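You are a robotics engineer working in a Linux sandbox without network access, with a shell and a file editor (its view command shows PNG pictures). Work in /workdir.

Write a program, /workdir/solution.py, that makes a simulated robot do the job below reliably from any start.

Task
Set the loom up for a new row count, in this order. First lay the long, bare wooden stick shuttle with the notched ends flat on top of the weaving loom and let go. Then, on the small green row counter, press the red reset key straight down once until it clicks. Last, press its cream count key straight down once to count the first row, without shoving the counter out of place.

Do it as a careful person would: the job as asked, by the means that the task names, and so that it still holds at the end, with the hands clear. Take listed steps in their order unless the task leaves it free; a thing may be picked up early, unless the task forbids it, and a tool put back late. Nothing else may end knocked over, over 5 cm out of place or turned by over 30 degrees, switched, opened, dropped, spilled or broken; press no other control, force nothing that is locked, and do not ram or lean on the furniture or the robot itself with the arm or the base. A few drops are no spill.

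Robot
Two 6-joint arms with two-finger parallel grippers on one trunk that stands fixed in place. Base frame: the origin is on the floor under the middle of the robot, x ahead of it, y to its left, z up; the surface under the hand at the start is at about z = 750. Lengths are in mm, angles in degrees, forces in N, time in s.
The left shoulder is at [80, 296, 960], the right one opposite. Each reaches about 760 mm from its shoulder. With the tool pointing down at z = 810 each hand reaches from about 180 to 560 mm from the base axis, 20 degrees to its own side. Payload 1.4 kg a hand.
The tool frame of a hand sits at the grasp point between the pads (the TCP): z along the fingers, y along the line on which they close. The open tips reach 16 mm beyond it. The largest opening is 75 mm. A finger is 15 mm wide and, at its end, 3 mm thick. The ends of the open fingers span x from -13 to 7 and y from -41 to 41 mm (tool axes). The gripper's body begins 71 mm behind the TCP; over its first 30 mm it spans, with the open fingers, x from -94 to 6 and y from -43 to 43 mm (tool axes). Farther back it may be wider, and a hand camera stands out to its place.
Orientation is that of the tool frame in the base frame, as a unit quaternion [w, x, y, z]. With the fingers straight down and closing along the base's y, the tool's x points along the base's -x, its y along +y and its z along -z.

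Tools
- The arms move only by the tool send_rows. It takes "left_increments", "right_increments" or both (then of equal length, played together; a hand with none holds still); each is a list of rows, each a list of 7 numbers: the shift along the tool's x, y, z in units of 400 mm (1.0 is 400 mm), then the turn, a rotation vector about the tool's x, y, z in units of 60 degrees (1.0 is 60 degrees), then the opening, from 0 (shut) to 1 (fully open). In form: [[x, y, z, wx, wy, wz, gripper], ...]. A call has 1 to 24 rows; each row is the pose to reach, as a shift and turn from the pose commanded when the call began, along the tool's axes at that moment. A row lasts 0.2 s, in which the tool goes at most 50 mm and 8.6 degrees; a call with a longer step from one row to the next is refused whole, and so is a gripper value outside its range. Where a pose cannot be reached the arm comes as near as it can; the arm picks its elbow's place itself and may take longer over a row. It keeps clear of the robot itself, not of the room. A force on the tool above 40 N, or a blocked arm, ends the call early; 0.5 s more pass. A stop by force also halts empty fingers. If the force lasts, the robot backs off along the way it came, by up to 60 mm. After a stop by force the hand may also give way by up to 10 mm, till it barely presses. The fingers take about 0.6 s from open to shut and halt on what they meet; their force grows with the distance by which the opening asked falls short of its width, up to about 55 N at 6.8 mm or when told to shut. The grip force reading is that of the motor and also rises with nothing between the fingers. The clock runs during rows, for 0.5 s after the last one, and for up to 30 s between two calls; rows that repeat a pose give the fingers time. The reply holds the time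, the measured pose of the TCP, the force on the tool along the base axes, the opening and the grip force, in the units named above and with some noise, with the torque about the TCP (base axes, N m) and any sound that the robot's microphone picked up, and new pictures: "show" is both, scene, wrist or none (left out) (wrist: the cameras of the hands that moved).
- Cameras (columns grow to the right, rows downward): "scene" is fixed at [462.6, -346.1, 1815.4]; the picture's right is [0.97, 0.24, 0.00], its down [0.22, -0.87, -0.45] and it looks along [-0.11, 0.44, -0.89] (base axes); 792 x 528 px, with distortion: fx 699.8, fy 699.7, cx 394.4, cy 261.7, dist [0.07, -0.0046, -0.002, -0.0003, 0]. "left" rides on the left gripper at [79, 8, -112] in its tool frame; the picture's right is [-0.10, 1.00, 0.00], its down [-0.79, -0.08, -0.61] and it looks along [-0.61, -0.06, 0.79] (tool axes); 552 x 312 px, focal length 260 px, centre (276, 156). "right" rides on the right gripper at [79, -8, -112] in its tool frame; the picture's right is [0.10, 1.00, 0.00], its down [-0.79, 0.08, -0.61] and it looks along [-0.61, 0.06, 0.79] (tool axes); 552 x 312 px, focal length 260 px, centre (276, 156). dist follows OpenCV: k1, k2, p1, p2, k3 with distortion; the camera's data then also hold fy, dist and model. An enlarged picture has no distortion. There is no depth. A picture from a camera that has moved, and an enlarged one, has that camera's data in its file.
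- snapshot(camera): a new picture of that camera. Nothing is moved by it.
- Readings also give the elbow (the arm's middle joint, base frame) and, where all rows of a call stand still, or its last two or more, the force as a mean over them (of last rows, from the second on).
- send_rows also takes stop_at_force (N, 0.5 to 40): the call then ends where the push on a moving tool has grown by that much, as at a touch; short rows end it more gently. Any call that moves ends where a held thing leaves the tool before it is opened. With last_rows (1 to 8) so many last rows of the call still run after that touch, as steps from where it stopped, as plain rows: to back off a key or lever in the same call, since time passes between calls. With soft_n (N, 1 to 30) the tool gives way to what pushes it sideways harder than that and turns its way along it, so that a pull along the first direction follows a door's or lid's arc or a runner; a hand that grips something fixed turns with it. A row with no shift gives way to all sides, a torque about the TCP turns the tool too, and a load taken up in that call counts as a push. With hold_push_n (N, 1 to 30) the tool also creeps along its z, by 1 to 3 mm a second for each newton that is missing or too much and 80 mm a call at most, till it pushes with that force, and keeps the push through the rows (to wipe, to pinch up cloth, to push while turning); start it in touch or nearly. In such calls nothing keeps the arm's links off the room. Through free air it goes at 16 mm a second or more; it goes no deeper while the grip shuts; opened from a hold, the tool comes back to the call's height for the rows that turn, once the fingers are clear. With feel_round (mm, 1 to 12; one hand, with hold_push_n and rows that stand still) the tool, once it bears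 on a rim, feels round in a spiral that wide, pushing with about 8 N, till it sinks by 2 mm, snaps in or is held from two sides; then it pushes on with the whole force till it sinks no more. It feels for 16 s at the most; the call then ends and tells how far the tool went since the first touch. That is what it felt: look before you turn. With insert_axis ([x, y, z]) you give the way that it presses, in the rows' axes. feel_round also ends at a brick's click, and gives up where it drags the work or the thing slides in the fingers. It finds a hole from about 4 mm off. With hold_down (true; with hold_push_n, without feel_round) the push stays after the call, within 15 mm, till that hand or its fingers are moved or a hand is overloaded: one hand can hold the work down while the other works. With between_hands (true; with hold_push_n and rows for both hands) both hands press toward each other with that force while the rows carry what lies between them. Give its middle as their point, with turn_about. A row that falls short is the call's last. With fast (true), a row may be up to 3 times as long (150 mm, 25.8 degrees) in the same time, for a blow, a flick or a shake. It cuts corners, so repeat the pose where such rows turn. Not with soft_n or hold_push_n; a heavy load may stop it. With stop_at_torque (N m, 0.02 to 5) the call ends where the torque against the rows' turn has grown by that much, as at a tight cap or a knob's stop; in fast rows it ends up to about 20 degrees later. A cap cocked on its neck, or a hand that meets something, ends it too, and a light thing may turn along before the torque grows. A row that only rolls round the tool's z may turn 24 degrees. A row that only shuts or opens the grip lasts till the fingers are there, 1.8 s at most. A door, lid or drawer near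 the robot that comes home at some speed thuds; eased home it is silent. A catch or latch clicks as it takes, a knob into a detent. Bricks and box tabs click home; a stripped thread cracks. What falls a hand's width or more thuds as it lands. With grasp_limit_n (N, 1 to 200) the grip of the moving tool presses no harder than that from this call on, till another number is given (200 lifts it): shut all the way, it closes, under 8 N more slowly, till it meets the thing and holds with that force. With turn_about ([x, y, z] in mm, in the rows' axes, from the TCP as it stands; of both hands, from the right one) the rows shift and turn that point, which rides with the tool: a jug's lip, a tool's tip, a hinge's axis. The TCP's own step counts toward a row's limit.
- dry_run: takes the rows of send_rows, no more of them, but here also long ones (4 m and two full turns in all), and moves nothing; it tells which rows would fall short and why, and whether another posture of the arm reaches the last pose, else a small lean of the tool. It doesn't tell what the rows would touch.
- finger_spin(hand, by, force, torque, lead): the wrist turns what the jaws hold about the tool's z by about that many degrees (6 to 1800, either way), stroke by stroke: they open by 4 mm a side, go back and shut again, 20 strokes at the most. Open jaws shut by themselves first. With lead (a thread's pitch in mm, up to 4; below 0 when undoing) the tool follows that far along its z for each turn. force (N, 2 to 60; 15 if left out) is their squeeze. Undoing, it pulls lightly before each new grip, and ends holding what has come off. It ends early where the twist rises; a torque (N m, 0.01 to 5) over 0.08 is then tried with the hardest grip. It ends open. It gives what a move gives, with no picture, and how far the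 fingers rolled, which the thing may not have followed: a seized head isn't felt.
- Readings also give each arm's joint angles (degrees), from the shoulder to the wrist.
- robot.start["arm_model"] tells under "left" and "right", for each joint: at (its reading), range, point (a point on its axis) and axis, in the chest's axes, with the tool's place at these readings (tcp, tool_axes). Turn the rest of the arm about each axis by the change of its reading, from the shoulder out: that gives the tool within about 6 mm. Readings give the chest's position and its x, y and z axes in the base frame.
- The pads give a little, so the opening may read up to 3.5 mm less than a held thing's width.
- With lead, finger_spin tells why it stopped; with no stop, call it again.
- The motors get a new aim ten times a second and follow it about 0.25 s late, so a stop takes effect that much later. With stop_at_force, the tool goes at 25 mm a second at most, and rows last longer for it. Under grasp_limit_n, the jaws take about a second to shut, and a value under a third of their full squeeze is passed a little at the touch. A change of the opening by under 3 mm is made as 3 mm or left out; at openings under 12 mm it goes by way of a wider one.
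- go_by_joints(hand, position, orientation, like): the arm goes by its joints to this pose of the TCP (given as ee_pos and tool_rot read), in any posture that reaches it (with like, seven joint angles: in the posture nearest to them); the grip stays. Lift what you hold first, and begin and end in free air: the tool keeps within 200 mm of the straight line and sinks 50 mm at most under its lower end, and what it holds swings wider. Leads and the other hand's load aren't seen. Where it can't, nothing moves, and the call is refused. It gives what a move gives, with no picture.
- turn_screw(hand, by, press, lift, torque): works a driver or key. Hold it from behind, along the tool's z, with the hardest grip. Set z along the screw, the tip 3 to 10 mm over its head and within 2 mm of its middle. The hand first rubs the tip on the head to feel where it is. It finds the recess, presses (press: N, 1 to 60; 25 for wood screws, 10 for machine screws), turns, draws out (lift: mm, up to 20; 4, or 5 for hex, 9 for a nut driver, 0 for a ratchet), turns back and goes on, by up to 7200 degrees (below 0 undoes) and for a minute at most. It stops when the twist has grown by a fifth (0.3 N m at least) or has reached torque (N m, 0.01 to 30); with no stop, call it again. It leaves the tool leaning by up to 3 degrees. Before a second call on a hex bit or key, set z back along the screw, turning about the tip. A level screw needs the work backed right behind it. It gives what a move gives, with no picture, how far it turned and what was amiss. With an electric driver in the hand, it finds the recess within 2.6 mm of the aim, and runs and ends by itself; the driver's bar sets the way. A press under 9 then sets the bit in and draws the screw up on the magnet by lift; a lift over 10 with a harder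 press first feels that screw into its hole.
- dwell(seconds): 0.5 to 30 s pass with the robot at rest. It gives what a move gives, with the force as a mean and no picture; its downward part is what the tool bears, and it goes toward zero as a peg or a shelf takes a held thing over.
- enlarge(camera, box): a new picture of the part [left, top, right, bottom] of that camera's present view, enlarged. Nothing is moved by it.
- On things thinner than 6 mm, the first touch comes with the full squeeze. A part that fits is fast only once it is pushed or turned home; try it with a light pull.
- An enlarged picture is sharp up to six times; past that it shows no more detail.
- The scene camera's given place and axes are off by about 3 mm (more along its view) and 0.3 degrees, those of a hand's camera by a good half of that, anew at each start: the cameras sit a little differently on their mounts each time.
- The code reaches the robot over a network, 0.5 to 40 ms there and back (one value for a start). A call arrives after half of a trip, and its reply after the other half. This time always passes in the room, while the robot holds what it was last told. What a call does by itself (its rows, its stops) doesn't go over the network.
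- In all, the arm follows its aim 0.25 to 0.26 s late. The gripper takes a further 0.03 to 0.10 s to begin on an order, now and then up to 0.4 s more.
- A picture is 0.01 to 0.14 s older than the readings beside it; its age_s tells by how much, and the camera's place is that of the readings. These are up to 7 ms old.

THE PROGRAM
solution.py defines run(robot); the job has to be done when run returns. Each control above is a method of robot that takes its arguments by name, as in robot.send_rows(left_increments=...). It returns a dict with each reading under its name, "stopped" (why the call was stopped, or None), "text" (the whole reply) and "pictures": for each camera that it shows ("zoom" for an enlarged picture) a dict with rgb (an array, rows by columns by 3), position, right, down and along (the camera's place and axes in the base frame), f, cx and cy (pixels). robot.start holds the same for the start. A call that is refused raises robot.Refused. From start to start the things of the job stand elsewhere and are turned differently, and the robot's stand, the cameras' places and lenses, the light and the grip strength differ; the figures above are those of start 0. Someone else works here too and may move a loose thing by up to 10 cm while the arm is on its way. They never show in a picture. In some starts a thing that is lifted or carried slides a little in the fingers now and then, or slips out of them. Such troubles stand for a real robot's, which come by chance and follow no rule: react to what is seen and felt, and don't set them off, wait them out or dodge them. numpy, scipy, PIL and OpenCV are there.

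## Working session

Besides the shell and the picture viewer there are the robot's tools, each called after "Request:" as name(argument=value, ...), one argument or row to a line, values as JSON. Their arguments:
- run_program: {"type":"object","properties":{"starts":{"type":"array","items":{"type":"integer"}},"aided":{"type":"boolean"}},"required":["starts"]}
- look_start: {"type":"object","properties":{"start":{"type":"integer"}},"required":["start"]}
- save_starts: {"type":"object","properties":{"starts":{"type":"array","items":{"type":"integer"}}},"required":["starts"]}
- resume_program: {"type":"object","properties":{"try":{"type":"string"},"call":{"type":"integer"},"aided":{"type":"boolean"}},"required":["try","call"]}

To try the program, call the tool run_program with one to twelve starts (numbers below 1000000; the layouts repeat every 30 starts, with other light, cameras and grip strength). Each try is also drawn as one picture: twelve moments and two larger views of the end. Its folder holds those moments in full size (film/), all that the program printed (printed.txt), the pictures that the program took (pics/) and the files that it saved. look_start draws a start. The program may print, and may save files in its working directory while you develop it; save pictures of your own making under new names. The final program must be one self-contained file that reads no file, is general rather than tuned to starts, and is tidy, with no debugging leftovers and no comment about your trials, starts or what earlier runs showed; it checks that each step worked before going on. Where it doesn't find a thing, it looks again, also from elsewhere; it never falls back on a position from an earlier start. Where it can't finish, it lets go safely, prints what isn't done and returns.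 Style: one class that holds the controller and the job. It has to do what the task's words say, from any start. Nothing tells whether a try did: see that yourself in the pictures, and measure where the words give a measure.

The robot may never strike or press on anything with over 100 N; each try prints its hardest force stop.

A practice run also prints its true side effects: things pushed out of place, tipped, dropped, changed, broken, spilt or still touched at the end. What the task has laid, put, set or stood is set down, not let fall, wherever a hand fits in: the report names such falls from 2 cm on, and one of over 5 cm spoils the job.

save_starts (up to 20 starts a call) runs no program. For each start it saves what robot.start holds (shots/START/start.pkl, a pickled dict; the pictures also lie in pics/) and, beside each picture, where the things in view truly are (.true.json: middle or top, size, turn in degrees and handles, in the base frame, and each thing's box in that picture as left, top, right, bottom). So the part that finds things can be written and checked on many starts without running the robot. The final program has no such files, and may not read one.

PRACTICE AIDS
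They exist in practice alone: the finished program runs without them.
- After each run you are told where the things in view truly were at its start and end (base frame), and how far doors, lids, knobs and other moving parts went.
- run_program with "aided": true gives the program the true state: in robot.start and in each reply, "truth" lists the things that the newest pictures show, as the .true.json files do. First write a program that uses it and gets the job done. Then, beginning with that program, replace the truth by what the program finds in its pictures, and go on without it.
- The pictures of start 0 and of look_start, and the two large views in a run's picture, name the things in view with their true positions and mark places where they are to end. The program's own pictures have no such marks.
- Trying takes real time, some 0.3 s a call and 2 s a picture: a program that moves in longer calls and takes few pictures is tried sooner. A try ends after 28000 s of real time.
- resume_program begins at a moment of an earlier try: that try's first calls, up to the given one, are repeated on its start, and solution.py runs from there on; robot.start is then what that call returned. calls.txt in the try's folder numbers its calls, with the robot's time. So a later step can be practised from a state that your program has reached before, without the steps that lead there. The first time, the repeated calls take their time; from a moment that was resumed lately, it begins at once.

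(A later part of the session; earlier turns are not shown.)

```bash
cd /workdir && wc -l dev/p1.py dev/p2.py && cat dev/p1.py
```

```text
  391 dev/p1.py
  643 dev/p2.py
 1034 total
"""Lay the stick shuttle on the loom, reset the row counter and count the first row.

Lengths are in mm and angles in degrees. A pose is a pair (position, rotation matrix). Things are
placed in the base frame as the scene camera sees it. The motors' readings are off from that frame,
so each hand is tied to it by matching the table's wood grain in its own camera.
"""
import itertools

import cv2
import numpy as np
from scipy import ndimage, optimize
from scipy.spatial.transform import Rotation

STEPS = ["laying the shuttle on the loom", "resetting the counter", "counting the first row"]

UP = np.array([0.0, 0.0, 1.0])
TABLE_Z = 750.0
WORK_AREA = (120, 920, -520, 620)  # x from, x to, y from, y to

# The shuttle, about the middle of its top face, x along it.
SHUTTLE_THICK = 7.0
SHUTTLE_WIDTH = 28.0
SHUTTLE_HALF = 123.0
SHUTTLE_END = [(118, -14), (123, -8), (108, 0), (123, 8), (118, 14)]

# The loom, about its middle, x along the warp. Parts are (x, y, length in x, length in y, height).
FRAME_Z = TABLE_Z + 24.0
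WARP_Z = TABLE_Z + 21.5
LOOM_HALF = (250.0, 168.0)
LOOM_BARS = [(0, 160, 496, 16, 24), (0, -160, 496, 16, 24), (226, 0, 30, 320, 21), (-226, 0, 30, 320, 21),
             (127, 0, 30, 376, 43), (170, 0, 15, 320, 19), (-164, 0, 15, 320, 19)]
WARP = (0, 16, 452, 163, 21.5)
BARE_WARP = (-35.0, 95.0, -65.0, 98.0)  # x from, x to, y from, y to
OVERHANGS = [(127, -178, 0), (127, 178, 0), (228, -182, 0), (-224, -182, 0)]  # heddle ends, wing nuts
WAY_IN = (-20.0, -240.0)  # a spot beside the loom from which the way onto it misses the loose heddle

# The row counter, about the middle of its top face. Keys are (x, y, radius).
COUNTER_Z = TABLE_Z + 17.0
KEYS = {"reset": (11.0, 20.0, 6.0), "count": (11.0, -14.0, 9.5)}
KEY_HEIGHT = 5.5
DISPLAY = (-20.0, -6.0, -20.0, 20.0)  # x from, x to, y from, y to

# The robot.
JOINTS = [0, 1, 3, 4, 5, 6]
MAX_OPENING = 75.0
TIP = np.array([0.0, 0.0, 16.0])  # middle of the fingers' end face, tool frame
TIP_EDGE = np.array([5.5, 0.0, 16.0])  # its edge on the camera's side
CAMERA = np.array([79.0, 0.0, -112.0])
TRUNK_X = 185.0  # a hand's camera has to stay ahead of this
PARK = {"left": ((230, 540, 960), 30), "right": ((230, -540, 960), -30)}
LOOKOUTS = [("left", (380, 60, 980), -15), ("right", (330, -120, 980), 15), ("left", (400, 300, 990), 0)]
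# Ways to take the shuttle, the best first: the hand, the least bend of its elbow, the grip's
# greatest offset from the shuttle's middle and its greatest pitch.
REACHES = [("left", 46, 64, 30), ("right", 46, 64, 30), ("left", 34, 80, 30), ("right", 34, 80, 30),
           ("right", 30, 96, 30), ("right", 20, 96, 40), ("left", 20, 96, 40)]
CARRY_Z = TABLE_Z + 72.0  # of the shuttle's underside


class LoomJob:
    """The robot's controller and the job."""

    def __init__(self, robot):
        self.robot = robot
        self.now = robot.start
        self.rng = np.random.default_rng(0)
        self.opening = {hand: min(self.now[hand + "_grip_width"], MAX_OPENING) for hand in PARK}
        self.fixes = {hand: [] for hand in PARK}
        self.latest = {}
        self.grain_map = self.bare_map = self.loom = None
        self.held = None  # the shuttle's pose in the tool frame
        self.clicks = 0
        self.steps_done = 0

    # ---------------------------------------------------------------- geometry

    @staticmethod
    def turn(vector):
        return Rotation.from_rotvec(vector, degrees=True).as_matrix()

    @staticmethod
    def turn_of(matrix):
        return Rotation.from_matrix(matrix).as_rotvec(degrees=True)

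    @staticmethod
    def heading(rot):
        return np.degrees(np.arctan2(rot[1, 0], rot[0, 0]))

    @staticmethod
    def chain(first, second):
        return first[0] + first[1] @ second[0], first[1] @ second[1]

    @staticmethod
    def undo(pose):
        return -pose[1].T @ pose[0], pose[1].T

    @staticmethod
    def raised(pose, height):
        return pose[0] + height * UP, pose[1]

    def level(self, position, yaw):
        return np.array(position, float), self.turn(yaw * UP)

    def tool_down(self, yaw, pitch=0.0):
        """Fingers down, the camera looking toward yaw, the tips swung that way by pitch."""
        return self.turn(yaw * UP) @ self.turn([0, -pitch, 0]) @ np.diag([-1.0, 1.0, -1.0])

    def search(self, score, spread, start=None, rounds=14, tries=400):
        """Cross-entropy search. score(samples, stage) goes from coarse (0) to fine (1)."""
        mean = np.zeros(len(spread)) if start is None else start
        cov = np.diag(np.square(spread, dtype=float))
        for i in range(rounds):
            samples = self.rng.multivariate_normal(mean, cov, tries * (3 if i < 3 else 1))
            best = samples[np.argsort(-score(samples, i / (rounds - 1)))[:30]]
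            cov = 0.3 * cov + 0.7 * (best - mean).T @ (best - mean) / len(best)
            mean = best.mean(0)
        return mean

    # ---------------------------------------------------------------- pictures

    @staticmethod
    def project(cam, points):
        """Array indices (column, row) of points in a camera's picture."""
        d = np.asarray(points, float) - cam["position"]
        depth = np.maximum(d @ cam["along"], 1e-3)
        x, y = d @ cam["right"] / depth, d @ cam["down"] / depth
        if cam.get("dist") is not None:
            k1, k2, p1, p2, k3 = cam["dist"]
            r2 = np.minimum(x * x + y * y, 2.0)
            gain = 1 + k1 * r2 + k2 * r2 ** 2 + k3 * r2 ** 3
            x, y = (x * gain + 2 * p1 * x * y + p2 * (r2 + 2 * x * x),
                    y * gain + p1 * (r2 + 2 * y * y) + 2 * p2 * x * y)
        pixels = np.stack([cam["cx"] + cam["f"] * x, cam["cy"] + cam.get("fy", cam["f"]) * y], -1)
        return np.clip(pixels - 0.5, -1e4, 1e4)

    @staticmethod
    def grid(area, z, step=1.0):
        x, y = np.meshgrid(np.arange(area[0], area[1], step), np.arange(area[2], area[3], step),
                           indexing="ij")
        return np.dstack([x, y, np.full_like(x, z)])

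    def rectify(self, cam, points):
        """The picture's colours at a grid of points, and which of the points are in view."""
        pixels = self.project(cam, points).astype(np.float32)
        rows, columns = cam["rgb"].shape[:2]
        seen = ((pixels >= 1) & (pixels <= [columns - 2, rows - 2])).all(-1)
        rgb = cv2.remap(cam["rgb"], pixels[..., 0], pixels[..., 1], cv2.INTER_CUBIC)
        return rgb.astype(np.float32), seen

    @staticmethod
    def blur(image, sigma):
        return cv2.GaussianBlur(image.astype(np.float32), (0, 0), sigma)

    @staticmethod
    def paleness(rgb):
        """High on pale wood and white yarn, low on the orange table and on dark things."""
        rgb = rgb.astype(np.float32)
        low, high = rgb.min(-1), rgb.max(-1)
        return low / (high + 10) * np.clip((high - 50) / 110, 0, 1)

    def is_table(self, rgb):
        """Where a rectified picture shows bare table, also under a sheen."""
        r, g, b = np.moveaxis(self.blur(rgb, 0.8) + 4, -1, 0)
        usual = cv2.medianBlur(np.uint8(np.clip(b / r, 0, 1) * 255), 75) / 255
        return (r > 50) & (b / r < np.clip(usual + 0.17, 0.55, 0.8)) & (0.3 * r < g) & (g < 0.88 * r)

    def grain(self, rgb, valid):
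        """The table's wood grain at even contrast, and the mask where it shows."""
        mask = ndimage.binary_erosion(valid & self.is_table(rgb), iterations=3).astype(np.float32)

        def smooth(image, sigma):
            return self.blur(image * mask, sigma) / (self.blur(mask, sigma) + 1e-4)

        level = np.log(rgb[..., 1] + 10)
        detail = smooth(level, 1) - smooth(level, 5)
        return detail / np.sqrt(smooth(detail ** 2, 8) + 0.004 ** 2) * mask, mask

    # ---------------------------------------------------------------- finding things

    @staticmethod
    def polygon(corners, counts):
        """Points along an anticlockwise polygon's sides and their outward normals."""
        corners = np.array([(x, y, 0.0) for x, y in corners])
        points, normals = [], []
        for a, b, count in zip(corners, np.roll(corners, -1, 0), counts):
            points += [a + (i + 0.5) / count * (b - a) for i in range(count)]
            normals += [np.cross(b - a, UP) / np.linalg.norm(b - a)] * count
        return np.array(points), np.array(normals)

    def fit_outline(self, cam, light, outline, pose, spread, reaches, pivot=(0, 0, 0)):
        """Fit an outline that is lighter inside than outside to a picture, starting from pose.

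        spread says how far it may shift along its own axes and turn about them at pivot. Gives the
        pose and which of the outline's points lie on an edge.
        """
        spread = np.array(spread, float)
        fine = max(reaches[1], 0.8 * np.linalg.norm(pose[0] - cam["position"]) / cam["f"])

        def poses(samples):
            turns = self.turn(samples[:, 3:])
            return pose[0] + (samples[:, :3] + pivot - turns @ pivot) @ pose[1].T, pose[1] @ turns

        def edges(samples, reach):
            middles, rots = poses(samples)
            sides = []
            for offset in (-reach, reach):
                points = (outline[0] + offset * outline[1]) @ rots.transpose(0, 2, 1)
                pixels = self.project(cam, points + middles[:, None])
                sides.append(ndimage.map_coordinates(light, [pixels[..., 1], pixels[..., 0]],
                                                     order=1, cval=np.nan))
            return np.clip(np.nan_to_num(sides[0] - sides[1]), -0.1, 0.4) * (sides[0] > 0.42)

        def score(samples, stage):
            reach = np.interp(stage, [0, 0.6], [reaches[0], fine])
            return edges(samples, reach).mean(1) - 0.0015 * np.square(samples / spread).sum(1)

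        best = self.search(score, spread, rounds=18)[None]
        middles, rots = poses(best)
        return (middles[0], rots[0]), edges(best, 1.7 * fine)[0] > 0.08

    def fit_shuttle(self, cam, pose, spread, pivot=(0, 0, 0)):
        """The shuttle's pose near a guess, and how much of its sides and of its ends shows."""
        outline = self.polygon([(x * s, y * s) for s in (1, -1) for x, y in SHUTTLE_END],
                               [2, 4, 4, 2, 30] * 2)
        thread = int(np.clip(1.6 * cam["f"] / np.linalg.norm(pose[0] - cam["position"]), 0, 3))
        pale = self.blur(ndimage.grey_opening(self.paleness(cam["rgb"]), 2 * thread + 1), 0.7)
        pose, shows = self.fit_outline(cam, pale, outline, pose, spread, (6.0, 1.5), pivot)
        at_end = np.abs(outline[1][:, 0]) > 0.1
        return pose, shows[~at_end].mean(), shows[at_end].mean()

    def fit_counter(self, cam, pose, spread):
        """The counter's pose near a guess, from its keys and display; None if they don't show."""
        x0, x1, y0, y1 = DISPLAY
        parts = [self.polygon([(x0, y0), (x1, y0), (x1, y1), (x0, y1)], [4, 10, 4, 10])]
        angles = np.radians(np.arange(0, 360, 12))
        normals = np.stack([np.cos(angles), np.sin(angles), 0 * angles], 1)
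        for x, y, radius in KEYS.values():
            away = normals @ (pose[1].T @ (pose[0] - cam["position"]) + [x, y, 0]) > 0
            heights = np.where(away, KEY_HEIGHT - 1, 0.5)
            parts.append(([x, y, 0] + radius * normals + heights[:, None] * UP, normals))
        outline = [np.vstack(column) for column in zip(*parts)]
        red = self.blur(cam["rgb"][..., 0], 0.8)
        column, row = self.project(cam, pose[0] + pose[1] @ [*KEYS["count"][:2], 0])
        white = ndimage.map_coordinates(ndimage.maximum_filter(red, 41), [[row], [column]], order=0)
        pose, shows = self.fit_outline(cam, red / max(white[0], 60), outline, pose, spread, (3.0, 0.7))
        shares = [part.mean() for part in np.split(shows, [len(parts[0][0]), -len(angles)])]
        return pose if min(shares) > 0.5 and np.mean(shares) > 0.7 else None

    def match_turned(self, image, draw, size, yaws, step):
        """Best places (score, x, y, yaw) of a drawn template in a map, one for each yaw."""
        half = int(size / step)
        padded = cv2.copyMakeBorder(image, half, half, half, half, cv2.BORDER_CONSTANT, value=0)
        local = self.grid((-half * step, half * step + 1, -half * step, half * step + 1), 0, step)
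        found = []
        for yaw in yaws:
            x, y, _ = np.moveaxis(local @ self.turn(yaw * UP), -1, 0)
            response = draw(x, y, lambda mask: cv2.matchTemplate(
                padded, (mask / mask.sum()).astype(np.float32), cv2.TM_CCORR))
            for _ in range(2):
                i, j = np.unravel_index(response.argmax(), response.shape)
                found.append((response[i, j], WORK_AREA[0] + i * step, WORK_AREA[2] + j * step, yaw))
                response[max(i - half // 3, 0):i + half // 3, max(j - half // 3, 0):j + half // 3] = -1
        return sorted(found, reverse=True)

    @staticmethod
    def heights(parts, x, y, margin=0.0):
        """How high these parts of the loom, widened by margin, stand at points in its axes."""
        return np.max([top * ((np.abs(x - px) < lx / 2 + margin) & (np.abs(y - py) < ly / 2 + margin))
                       for px, py, lx, ly, top in parts], 0)

    def find_loom(self, cam):
        """The loom's pose, from the pattern of its pale bars."""
        def bars(x, y, margin):
            return self.heights(LOOM_BARS, x, y, margin) > 0

        def draw(x, y, mean_under):
            return mean_under(bars(x, y, 0)) - mean_under(bars(x, y, 20) & ~bars(x, y, 6))

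        rgb, seen = self.rectify(cam, self.grid(WORK_AREA, FRAME_Z, 2.0))
        pale = self.paleness(rgb) * seen
        coarse = cv2.resize(pale, None, fx=0.5, fy=0.5, interpolation=cv2.INTER_AREA)
        _, x, y, yaw = self.match_turned(coarse, draw, 330, range(-180, 180, 3), 4.0)[0]
        local = self.grid((-275, 275, -215, 215), 0, 5.0).reshape(-1, 3)
        inside = local[bars(*local.T[:2], 0)][::3]
        beside = local[bars(*local.T[:2], 14) & ~bars(*local.T[:2], 3)][::3]

        def score(samples, _stage):
            rots = self.turn((yaw + samples[:, 2:]) * UP).transpose(0, 2, 1)
            origin = samples[:, None, :2] + [x - WORK_AREA[0], y - WORK_AREA[2]]
            means = [ndimage.map_coordinates(
                pale, np.moveaxis((points @ rots)[..., :2] + origin, -1, 0) / 2, order=1).mean(1)
                for points in (inside, beside)]
            return means[0] - means[1]

        best = self.search(score, [4, 4, 1.5], rounds=6, tries=120)
        if score(best[None], 1)[0] < 0.12:
            return None
        return self.level([x + best[0], y + best[1], WARP_Z], yaw + best[2])

    def on_loom(self, point, margin=0.0):
        local = self.loom[1].T @ (point - self.loom[0])
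        return bool((np.abs(local[:2]) < np.add(LOOM_HALF, margin)).all())

    def lies_free(self, shuttle, margin=-6.0):
        """Whether no part of the shuttle is over the loom or within margin of it."""
        return not any(self.on_loom(shuttle[0] + x * shuttle[1][:, 0], margin)
                       for x in np.linspace(-SHUTTLE_HALF, SHUTTLE_HALF, 5))

    def at_rest(self, cam, shuttle):
        """How a shuttle rests on table and loom that a camera sees where this one is."""
        if self.lies_free(shuttle):
            return shuttle
        face = self.grid((-120, 121, -12, 13), 0, 4.0).reshape(-1, 3)
        ray = shuttle[0] - cam["position"]
        middle, rot = self.level(shuttle[0], self.heading(shuttle[1]))
        for _ in range(3):
            x, y, _ = ((face @ rot.T + middle - self.loom[0]) @ self.loom[1]).T
            floor = self.heights(LOOM_BARS + [WARP], x, y)
            *slopes, height = optimize.linprog(UP, -face - UP, -floor, bounds=(None, None)).x
            middle = middle + ray * (TABLE_Z + height + SHUTTLE_THICK - middle[2]) / ray[2]
        return middle, rot @ self.turn(np.degrees(np.arctan([slopes[1], -slopes[0], 0])))

    def shuttle_candidates(self, cam):
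        """Poses and scores of the pale strips of the shuttle's size, the likeliest first."""
        def draw(x, y, mean_under):
            along = np.abs(x) < 105
            sides = [mean_under(along & (np.abs(y - s * 23) < 5)) for s in (1, -1)]
            ends = [mean_under((np.abs(x - s * 134) < 7) & (np.abs(y) < 12)) for s in (1, -1)]
            strip = np.min([mean_under((np.abs(x - s) < 35) & (np.abs(y) < 10))
                            for s in (-70, 0, 70)], 0)
            return np.minimum(strip - np.max(sides + ends, 0), 0.3) + 0.2 * (
                strip - np.mean(sides + ends, 0))

        top = TABLE_Z + SHUTTLE_THICK
        rgb, seen = self.rectify(cam, self.grid(WORK_AREA, top, 2.5))
        kept = []
        for _, x, y, yaw in self.match_turned(self.paleness(rgb) * seen, draw, 150,
                                              range(-90, 90, 3), 2.5):
            if len(kept) < 8 and all(np.hypot(x - p[0], y - p[1]) > 35 for p, _ in kept):
                kept.append(self.level([x, y, top], yaw))
        fits = [self.fit_shuttle(cam, self.at_rest(cam, pose), [6, 3, 0.2, 0.2, 0.2, 2]) for pose in kept]
        return sorted(fits, key=lambda fit: -fit[1] - fit[2])

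    def find_counter(self, cam, area):
        """The counter's pose: a red disc in a green ring, with the cream key and display by it."""
        points = self.grid(area, COUNTER_Z + 3)
        rgb, seen = self.rectify(cam, points)
        r, g, _ = np.moveaxis(self.blur(rgb, 0.7), -1, 0)
        redness = (r - g) / (r + g + 10) * seen
        distance = np.hypot(*np.mgrid[-12:13, -12:13])
        disc, ring = distance < 5, (distance > 8) & (distance < 12)
        response = (cv2.filter2D(np.clip(redness / 0.2, 0, 1), -1, disc / disc.sum())
                    * cv2.filter2D(np.clip(-redness / 0.06, 0, 1), -1, ring / ring.sum()))
        face = self.grid((-22, 22, -32, 32), 0, 2.0).reshape(-1, 3)
        x, y, radius = KEYS["count"]
        light = np.hypot(face[:, 0] - x, face[:, 1] - y) < radius
        light |= (face[:, 0] > DISPLAY[0]) & (face[:, 0] < DISPLAY[1]) & (abs(face[:, 1]) < DISPLAY[3])
        reset = np.array([*KEYS["reset"][:2], 0])
        rots = self.turn(np.arange(0, 360, 4)[:, None] * UP)
        whiteness = rgb.min(-1)
        for _ in range(3):
            i, j = np.unravel_index(response.argmax(), response.shape)
            if response[i, j] < 0.15:
                break
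            response[max(i - 12, 0):i + 12, max(j - 12, 0):j + 12] = 0
            cells = ((face - reset) @ rots.transpose(0, 2, 1))[..., :2] + [i, j]
            values = ndimage.map_coordinates(whiteness, np.moveaxis(cells, -1, 0), order=1)
            rot = rots[np.argmax(values[:, light].mean(1) - values[:, ~light].mean(1))]
            pose = self.fit_counter(cam, (points[i, j] - 3 * UP - rot @ reset, rot),
                                    [2, 2, 0.3, 0.2, 0.2, 4])
            if pose is not None:
                return pose
        return None

    def read_display(self, cam, counter):
        """The counter's three digits, each as 0, 1 or ?, or None where they can't be made out."""
        x0, x1, y0, y1 = DISPLAY
        step = 0.125
        points = self.grid((x0 - 1, x1 + 1, y0 + 3, y1 - 3), 0, step) @ counter[1].T + counter[0]
        rgb, seen = self.rectify(cam, points)
        light = self.blur(rgb[..., 1], 1)
        labels, _ = ndimage.label(light < 0.62 * ndimage.maximum_filter(light, (1, 61)))
        digits = []
        for label, (rows, columns) in enumerate(ndimage.find_objects(labels), 1):
            mark = labels[rows, columns] == label
            height, width = np.array(mark.shape) * step
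            if 7 < height < 13.5 and width < 10:
                hole = ndimage.binary_fill_holes(mark) & ~mark
                ring = hole[:, mark.shape[1] // 2].mean() > 0.55 and hole[len(hole) // 2].any()
                stem = not hole.any() and mark.mean(0).max() > 0.9 and np.median(mark.sum(1)) * step < 3.2
                digits.append((columns.start, "0" if ring else "1" if stem else "?"))
        return "".join(d for _, d in sorted(digits)) if seen.all() and len(digits) == 3 else None
```

```bash
cd /workdir && sed -n 1,330p dev/p2.py
```

```text
    # ---------------------------------------------------------------- kinematics

    def forward(self, hand, joints):
        """The TCP's pose at these joint angles and its Jacobian (mm and degrees per degree)."""
        model = self.robot.start["arm_model"][hand]
        rot = np.array(self.robot.start["chest axes"]).T
        shift = np.array(self.robot.start["chest position"])
        axes, points = [], []
        for angle, i in zip(joints, JOINTS):
            axis, point = np.array(model["axis"][i]), np.array(model["point"][i])
            axes.append(rot @ axis)
            points.append(rot @ point + shift)
            rot = rot @ cv2.Rodrigues(axis * np.radians(angle - model["at"][i]))[0]
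            shift = points[-1] - rot @ point
        pos, axes = rot @ model["tcp"] + shift, np.array(axes)
        jacobian = np.vstack([np.radians(np.cross(axes, pos - np.array(points))).T, axes.T])
        return (pos, rot @ np.array(model["tool_axes"]).T), jacobian

    def inverse(self, hand, pose, margin=3.0):
        """Joint angles that reach a pose at least margin from their ends, or None."""
        limits = np.array(self.robot.start["arm_model"][hand]["range"])[JOINTS]
        joints = np.array([0.0, 40.0, 80.0, 50.0, 90.0, 0.0])
        weights = np.array([1, 1, 1, 3, 3, 3.0])
        for _ in range(30):
            (pos, rot), jacobian = self.forward(hand, joints)
            miss = weights * np.r_[pose[0] - pos, self.turn_of(pose[1] @ rot.T)]
            if np.linalg.norm(miss) < 0.3:
                return joints
            jacobian = jacobian * weights[:, None]
            step = np.linalg.solve(jacobian.T @ jacobian + 0.01 * np.eye(6), jacobian.T @ miss)
            step *= min(1, 25 / np.abs(step).max())
            joints = np.clip(joints + step, limits[:, 0] + margin, limits[:, 1] - margin)
        return None

    def bend(self, hand, pose):
        """How far the elbow is bent at a pose, 0 if out of reach. A stretched arm moves in jerks."""
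        joints = self.inverse(hand, pose) if self.clears_trunk(pose) else None
        return 0.0 if joints is None else joints[2]

    @staticmethod
    def clears_trunk(pose):
        return (pose[0] + pose[1] @ CAMERA)[0] > TRUNK_X

    def joints(self, hand):
        return np.array(self.now[hand + "_joint angles"])[JOINTS]

    def read_pose(self, hand):
        w, x, y, z = self.now[hand + "_tool_rot"]
        return np.array(self.now[hand + "_ee_pos"]), Rotation.from_quat([x, y, z, w]).as_matrix()

    # ---------------------------------------------------------------- where a hand truly is

    def error_basis(self, hand, joints):
        """How joint offsets, the scene camera's error and flex at the wrist shift and turn a hand."""
        (pos, rot), jacobian = self.forward(hand, joints)
        lever = np.radians(np.cross(np.eye(3), pos - self.robot.start["pictures"]["scene"]["position"]))
        zero = np.zeros((3, 3))
        others = np.block([[np.eye(3), lever.T, zero], [zero, np.eye(3), rot]])
        return np.hstack([jacobian, others]) * ([1.2] * 6 + [5] * 3 + [0.3] * 3 + [1.5] * 3)

    def error_at(self, hand, joints):
        """The shift and turn from a read to a true pose, from the fixes in postures like this."""
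        rows, values = [np.eye(15)], [np.zeros(15)]
        for at, error in self.fixes[hand]:
            weights = np.array([1, 0.6, 1, 4, 4, 4]) / np.hypot(1, np.linalg.norm(at - joints) / 30)
            rows.append(self.error_basis(hand, at) * weights[:, None])
            values.append(error * weights)
        causes = np.linalg.lstsq(np.vstack(rows), np.concatenate(values), rcond=None)[0]
        return self.error_basis(hand, joints) @ causes

    def true_pose(self, hand):
        pos, rot = self.read_pose(hand)
        error = self.error_at(hand, self.joints(hand))
        return pos + error[:3], self.turn(error[3:]) @ rot

    def as_read(self, hand, pose):
        """What the motors will read when the hand is truly at pose."""
        joints = self.inverse(hand, pose, 0)
        error = self.error_at(hand, self.joints(hand) if joints is None else joints)
        return pose[0] - error[:3], self.turn(-error[3:]) @ pose[1]

    def corrected(self, hand, cam, error=None):
        """A picture from this hand's camera with the camera's true place."""
        if hand == "scene":
            return cam
        if error is None:
            error = self.error_at(hand, self.joints(hand))
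        tcp, rot = self.read_pose(hand)[0], self.turn(error[3:])
        return {**cam, "position": rot @ (cam["position"] - tcp) + tcp + error[:3],
                **{axis: rot @ cam[axis] for axis in ("right", "down", "along")}}

    def match_grain(self, hand, cam, error, spread, reach):
        """Refine a hand's error so that the grain it sees lies on the map's. Gives it and its fit."""
        view = self.corrected(hand, cam, error)
        points = self.grid(WORK_AREA, TABLE_Z)
        near = np.square(points - view["position"]).sum(-1) < (
            2.8 * view["f"] * (view["position"][2] - TABLE_Z))
        if not near.any():
            return error, 0.0
        window = ndimage.find_objects(np.uint8(near))[0]
        points, (known, known_mask) = points[window], (layer[window] for layer in self.grain_map)
        rgb, seen = self.rectify(view, points)
        grain, mask = self.grain(rgb, seen & near[window])
        scores, middles, half = [], [], 16
        edge = half + reach
        for i, j in itertools.product(*(range(edge, n - edge, 22) for n in mask.shape)):
            patch = np.s_[i - half:i + half + 1, j - half:j + half + 1]
            if mask[patch].mean() > 0.5 and known_mask[patch].mean() > 0.4:
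                scores.append(cv2.matchTemplate(known[i - edge:i + edge + 1, j - edge:j + edge + 1],
                                                grain[patch], cv2.TM_CCORR) / grain[patch].size)
                middles.append(points[i, j])
        if len(scores) < 25:
            return error, 0.0
        scores, middles = np.array(scores), np.array(middles)
        widened = {width: ndimage.maximum_filter(scores, (1, width, width)) for width in (1, 3, 5, 7)}
        tcp = self.read_pose(hand)[0]
        rays = (middles - view["position"]) @ self.turn(error[3:])

        def score(samples, stage):
            rots = self.turn(samples[:, 3:])
            origins = rots @ (cam["position"] - tcp) + tcp + samples[:, :3]
            ways = rays @ rots.transpose(0, 2, 1)
            lengths = (TABLE_Z - origins[:, 2:]) / ways[..., 2]
            shifts = origins[:, None] + ways * lengths[..., None] - middles + reach
            width = 1 + 2 * int(np.clip(reach / 6 - 8 * stage, 0, 3))
            index = np.broadcast_to(np.arange(len(middles)), lengths.shape)
            return ndimage.map_coordinates(widened[width], [index, shifts[..., 0], shifts[..., 1]],
                                           order=1).mean(1)

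        best = self.search(score, spread, error, rounds=12 + reach // 2, tries=300 + 8 * reach)
        return best, score(best[None], 1)[0]

    def take_fix(self, hand, cam):
        """Learn from a picture of the table where the hand truly is. Tells whether that worked."""
        stages = [(24, 1.0), (10, 0.3), (5, 0.1)]
        leans = [(0, 0), (-4, -4), (4, 4), (-4, 4), (4, -4), (-6, 0), (6, 0), (0, -6), (0, 6)]
        tries = [((0, 0), 1), ((0, 0), 0)] if self.fixes[hand] else [(lean, 0) for lean in leans]
        for lean, first in tries:
            error, fit = self.error_at(hand, self.joints(hand)) + [0, 0, 0, *lean, 0], 0.0
            for reach, scale in stages[first:]:
                spread = scale * np.array([9, 9, 6, 3.5, 3.5, 3.5])
                error, fit = self.match_grain(hand, cam, error, spread, reach)
            if fit > 0.33:
                self.fixes[hand].append((self.joints(hand), error))
                return True
        return False

    # ---------------------------------------------------------------- moving

    def send(self, hand, poses):
        """Play poses, as the motors read them, as steps from where the hand is."""
        pos, rot = self.read_pose(hand)
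        rows = [[*(rot.T @ (p - pos) / 400), *(self.turn_of(rot.T @ r) / 60),
                 self.opening[hand] / MAX_OPENING] for p, r in poses]
        self.now = self.robot.send_rows(**{hand + "_increments": np.array(rows).tolist()})
        self.clicks += str(self.now.get("heard")).count("click")

    def between(self, start, end, count):
        turn = self.turn_of(end[1] @ start[1].T)
        return [(start[0] + t * (end[0] - start[0]), self.turn(t * turn) @ start[1])
                for t in np.arange(1, count + 1) / count]

    def line(self, hand, pose, speed=30.0):
        """Go straight to a true pose, by at most speed a row."""
        start, end = self.read_pose(hand), self.as_read(hand, pose)
        count = max(np.linalg.norm(end[0] - start[0]) / speed,
                    np.linalg.norm(self.turn_of(end[1] @ start[1].T)) / min(speed / 5, 8))
        self.send(hand, self.between(start, end, int(np.clip(np.ceil(count), 1, 24))))

    def travel(self, hand, pose):
        """Swing through free air to a true pose by the joints, never below the lower end."""
        goal = self.inverse(hand, self.as_read(hand, pose), 0.5)
        if goal is None:
            goal = self.inverse(hand, pose, 0)
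        if goal is None:
            raise RuntimeError(f"the {hand} hand can't reach {np.round(pose[0])}")
        for _ in range(4):
            start, (pos, rot) = self.joints(hand), self.read_pose(hand)
            path = [self.forward(hand, start + t * (goal - start))[0] for t in np.linspace(0, 1, 161)]
            floor = min(path[0][0][2], path[-1][0][2])
            path = [(np.r_[p[:2], max(p[2], floor)], r) for p, r in path]
            rows = []
            for here, after in zip(path, path[1:] + path[-1:]):
                if (after is here or np.linalg.norm(after[0] - pos) > 42
                        or np.linalg.norm(self.turn_of(after[1] @ rot.T)) > 7.5):
                    pos, rot = here
                    rows.append(here)
            self.send(hand, rows[:24])
            if np.linalg.norm(self.read_pose(hand)[0] - path[-1][0]) < 14:
                return
        raise RuntimeError(f"the {hand} arm was held up on its way")

    def set_opening(self, hand, opening):
        self.opening[hand] = opening
        self.send(hand, [self.read_pose(hand)] * 4)

    def outward(self, hand):
        """The level direction from the elbow to the hand."""
        way = np.r_[(self.read_pose(hand)[0] - self.now[hand + "_elbow"])[:2], 0]
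        return way / np.linalg.norm(way)

    def rise(self, hand, height, speed=25.0):
        """Go up till the TCP is at this height, drawing back where the arm's reach asks for it."""
        pos, rot = self.true_pose(hand)
        goals = [(np.r_[pos[:2], height] - back * self.outward(hand), rot) for back in range(0, 150, 10)]
        goal = next((goal for goal in goals if self.bend(hand, goal) > 25), goals[0])
        for _ in range(3):
            if self.true_pose(hand)[0][2] < height - 5:
                self.line(hand, self.raised(goal, 5), speed)

    def park(self, hand):
        pos, yaw = PARK[hand]
        if np.linalg.norm(self.read_pose(hand)[0] - pos) > 40:
            self.rise(hand, TABLE_Z + 115)
            self.travel(hand, (np.array(pos, float), self.tool_down(yaw)))

    def nudge(self, hand, pose, down, gain=0.7):
        """Sink by down and make up a share of what is amiss sideways and in turn. Gives the sinking."""
        (pos, rot), (true_pos, true_rot) = self.read_pose(hand), self.true_pose(hand)
        shift = np.r_[gain * (pose[0] - true_pos)[:2], -down]
        turn = gain * self.turn_of(pose[1] @ true_rot.T)
        count = int(max(np.linalg.norm(shift) / 8, np.linalg.norm(turn) / 2)) + 1
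        self.send(hand, self.between((pos, rot), (pos + shift, self.turn(turn) @ rot), min(count, 24)))
        return pos[2] - self.read_pose(hand)[0][2]

    def gap(self, hand, pose):
        return self.true_pose(hand)[0][2] - pose[0][2]

    def hover(self, hand, pose, height, within):
        """Come down to height over a true pose and centre on it. Tells whether that worked.

        Sinking in short steps keeps the joints' friction on one side, so the hand runs true.
        """
        for _ in range(18):
            miss = self.true_pose(hand)[0] - pose[0]
            gap = miss[2] - height
            if gap < 2 and np.hypot(*miss[:2]) < within:
                return True
            self.nudge(hand, pose, np.clip(0.6 * gap, 0 if gap < 2 else 2.5, 25))
            if self.now["stopped"] or self.now[hand + "_wrist_force"][2] > 11:
                return False
        return np.hypot(*miss[:2]) < 2 * within

    def touch_down(self, hand, pose, beyond, lag=4.0):
        """Sink till the hand lags behind or is beyond mm under pose. Gives its height over pose."""
        behind = 0.0
        for _ in range(24):
            gap = self.gap(hand, pose)
            if gap < -beyond or behind > (lag if gap < 3 else 10):
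                break
            step = np.clip(0.5 * gap, 2.5, 6)
            behind = max(0.0, behind + 0.85 * step - self.nudge(hand, pose, step, 0.5 * (gap > 3)))
            if self.now["stopped"]:
                break
        return self.gap(hand, pose)

    # ---------------------------------------------------------------- looking

    def picture(self, camera):
        self.latest[camera] = self.robot.snapshot(camera=camera)["pictures"][camera]
        return self.latest[camera]

    def close_up(self, camera, middle, radius):
        """An enlarged picture round a point, from a camera that hasn't moved since its last one."""
        cam = self.corrected(camera, self.latest[camera])
        rows, columns = cam["rgb"].shape[:2]
        size = 2 * radius * cam["f"] / np.linalg.norm(middle - cam["position"])
        half = np.array([columns, rows]) / 2 * np.clip(size / rows, 1 / 6, 0.9)
        centre = np.clip(self.project(cam, middle), half, [columns, rows] - half)
        box = [int(value) for value in (*(centre - half), *(centre + half))]
        return self.corrected(camera, self.robot.enlarge(camera=camera, box=box)["pictures"]["zoom"])

    def survey(self):
        """Take the scene camera's picture with both arms out of the way."""
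        for hand in PARK:
            self.park(hand)
        self.picture("scene")

    def views(self):
        """Cameras and their pictures: the survey, parts of it enlarged, then views from the hands."""
        yield "scene", self.latest["scene"]
        for middle in ((350, 0), (550, -30), (500, 250), (450, -250)):
            yield "scene", self.close_up("scene", np.r_[middle, TABLE_Z], 260)
        self.map_table([])
        for hand, pos, yaw in LOOKOUTS:
            self.travel(hand, (np.array(pos, float), self.tool_down(yaw, 25)))
            self.take_fix(hand, self.picture(hand))
            yield hand, self.corrected(hand, self.latest[hand])
            self.survey()
            yield "scene", self.latest["scene"]

    def look_for(self, name, find):
        """What find(camera, picture) makes of the first view in which it finds the thing."""
        for camera, cam in self.views():
            found = find(camera, cam)
            if found is not None:
                if camera != "scene":
                    self.survey()
                return found
        raise RuntimeError(f"the {name} wasn't found")

    def map_table(self, middles):
        """Map the table's grain and its bare parts, in finer detail round the given points."""
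        points = self.grid(WORK_AREA, TABLE_Z)
        rgb, seen = self.rectify(self.latest["scene"], points)
        for middle in middles:
            finer, covered = self.rectify(self.close_up("scene", middle, 200), points)
            both = covered & seen
            finer *= np.median(rgb[both], 0) / np.maximum(np.median(finer[both], 0), 1)
            rgb[covered] = finer[covered]
        self.grain_map = self.grain(rgb, seen)
        red = np.uint8(np.clip(rgb[..., 0], 0, 255))
        self.bare_map = self.is_table(rgb) & seen & (red > 0.72 * cv2.medianBlur(red, 15))

    def confirm_shuttle(self, camera, guess, least_ends=0.6):
        """The shuttle's pose from a close-up round a guess, or None."""
        spread = [4, 2, 0.2, 0.2, 0.2, 1.5] if self.lies_free(guess) else [5, 4, 1, 0.3, 1, 2]
        pose, sides, ends = self.fit_shuttle(self.close_up(camera, guess[0], 150), guess, spread)
        return pose if sides > 0.6 and ends > least_ends else None

    def find_shuttle(self, camera, cam):
        """The shuttle's pose from a picture and a close-up of each likely strip, or None."""
        for guess, sides, ends in self.shuttle_candidates(cam)[:3]:
            pose = sides + ends > 0.9 and self.confirm_shuttle(camera, self.at_rest(cam, guess))
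            if pose:
                return pose
        return None

    # ---------------------------------------------------------------- planning the carry
```

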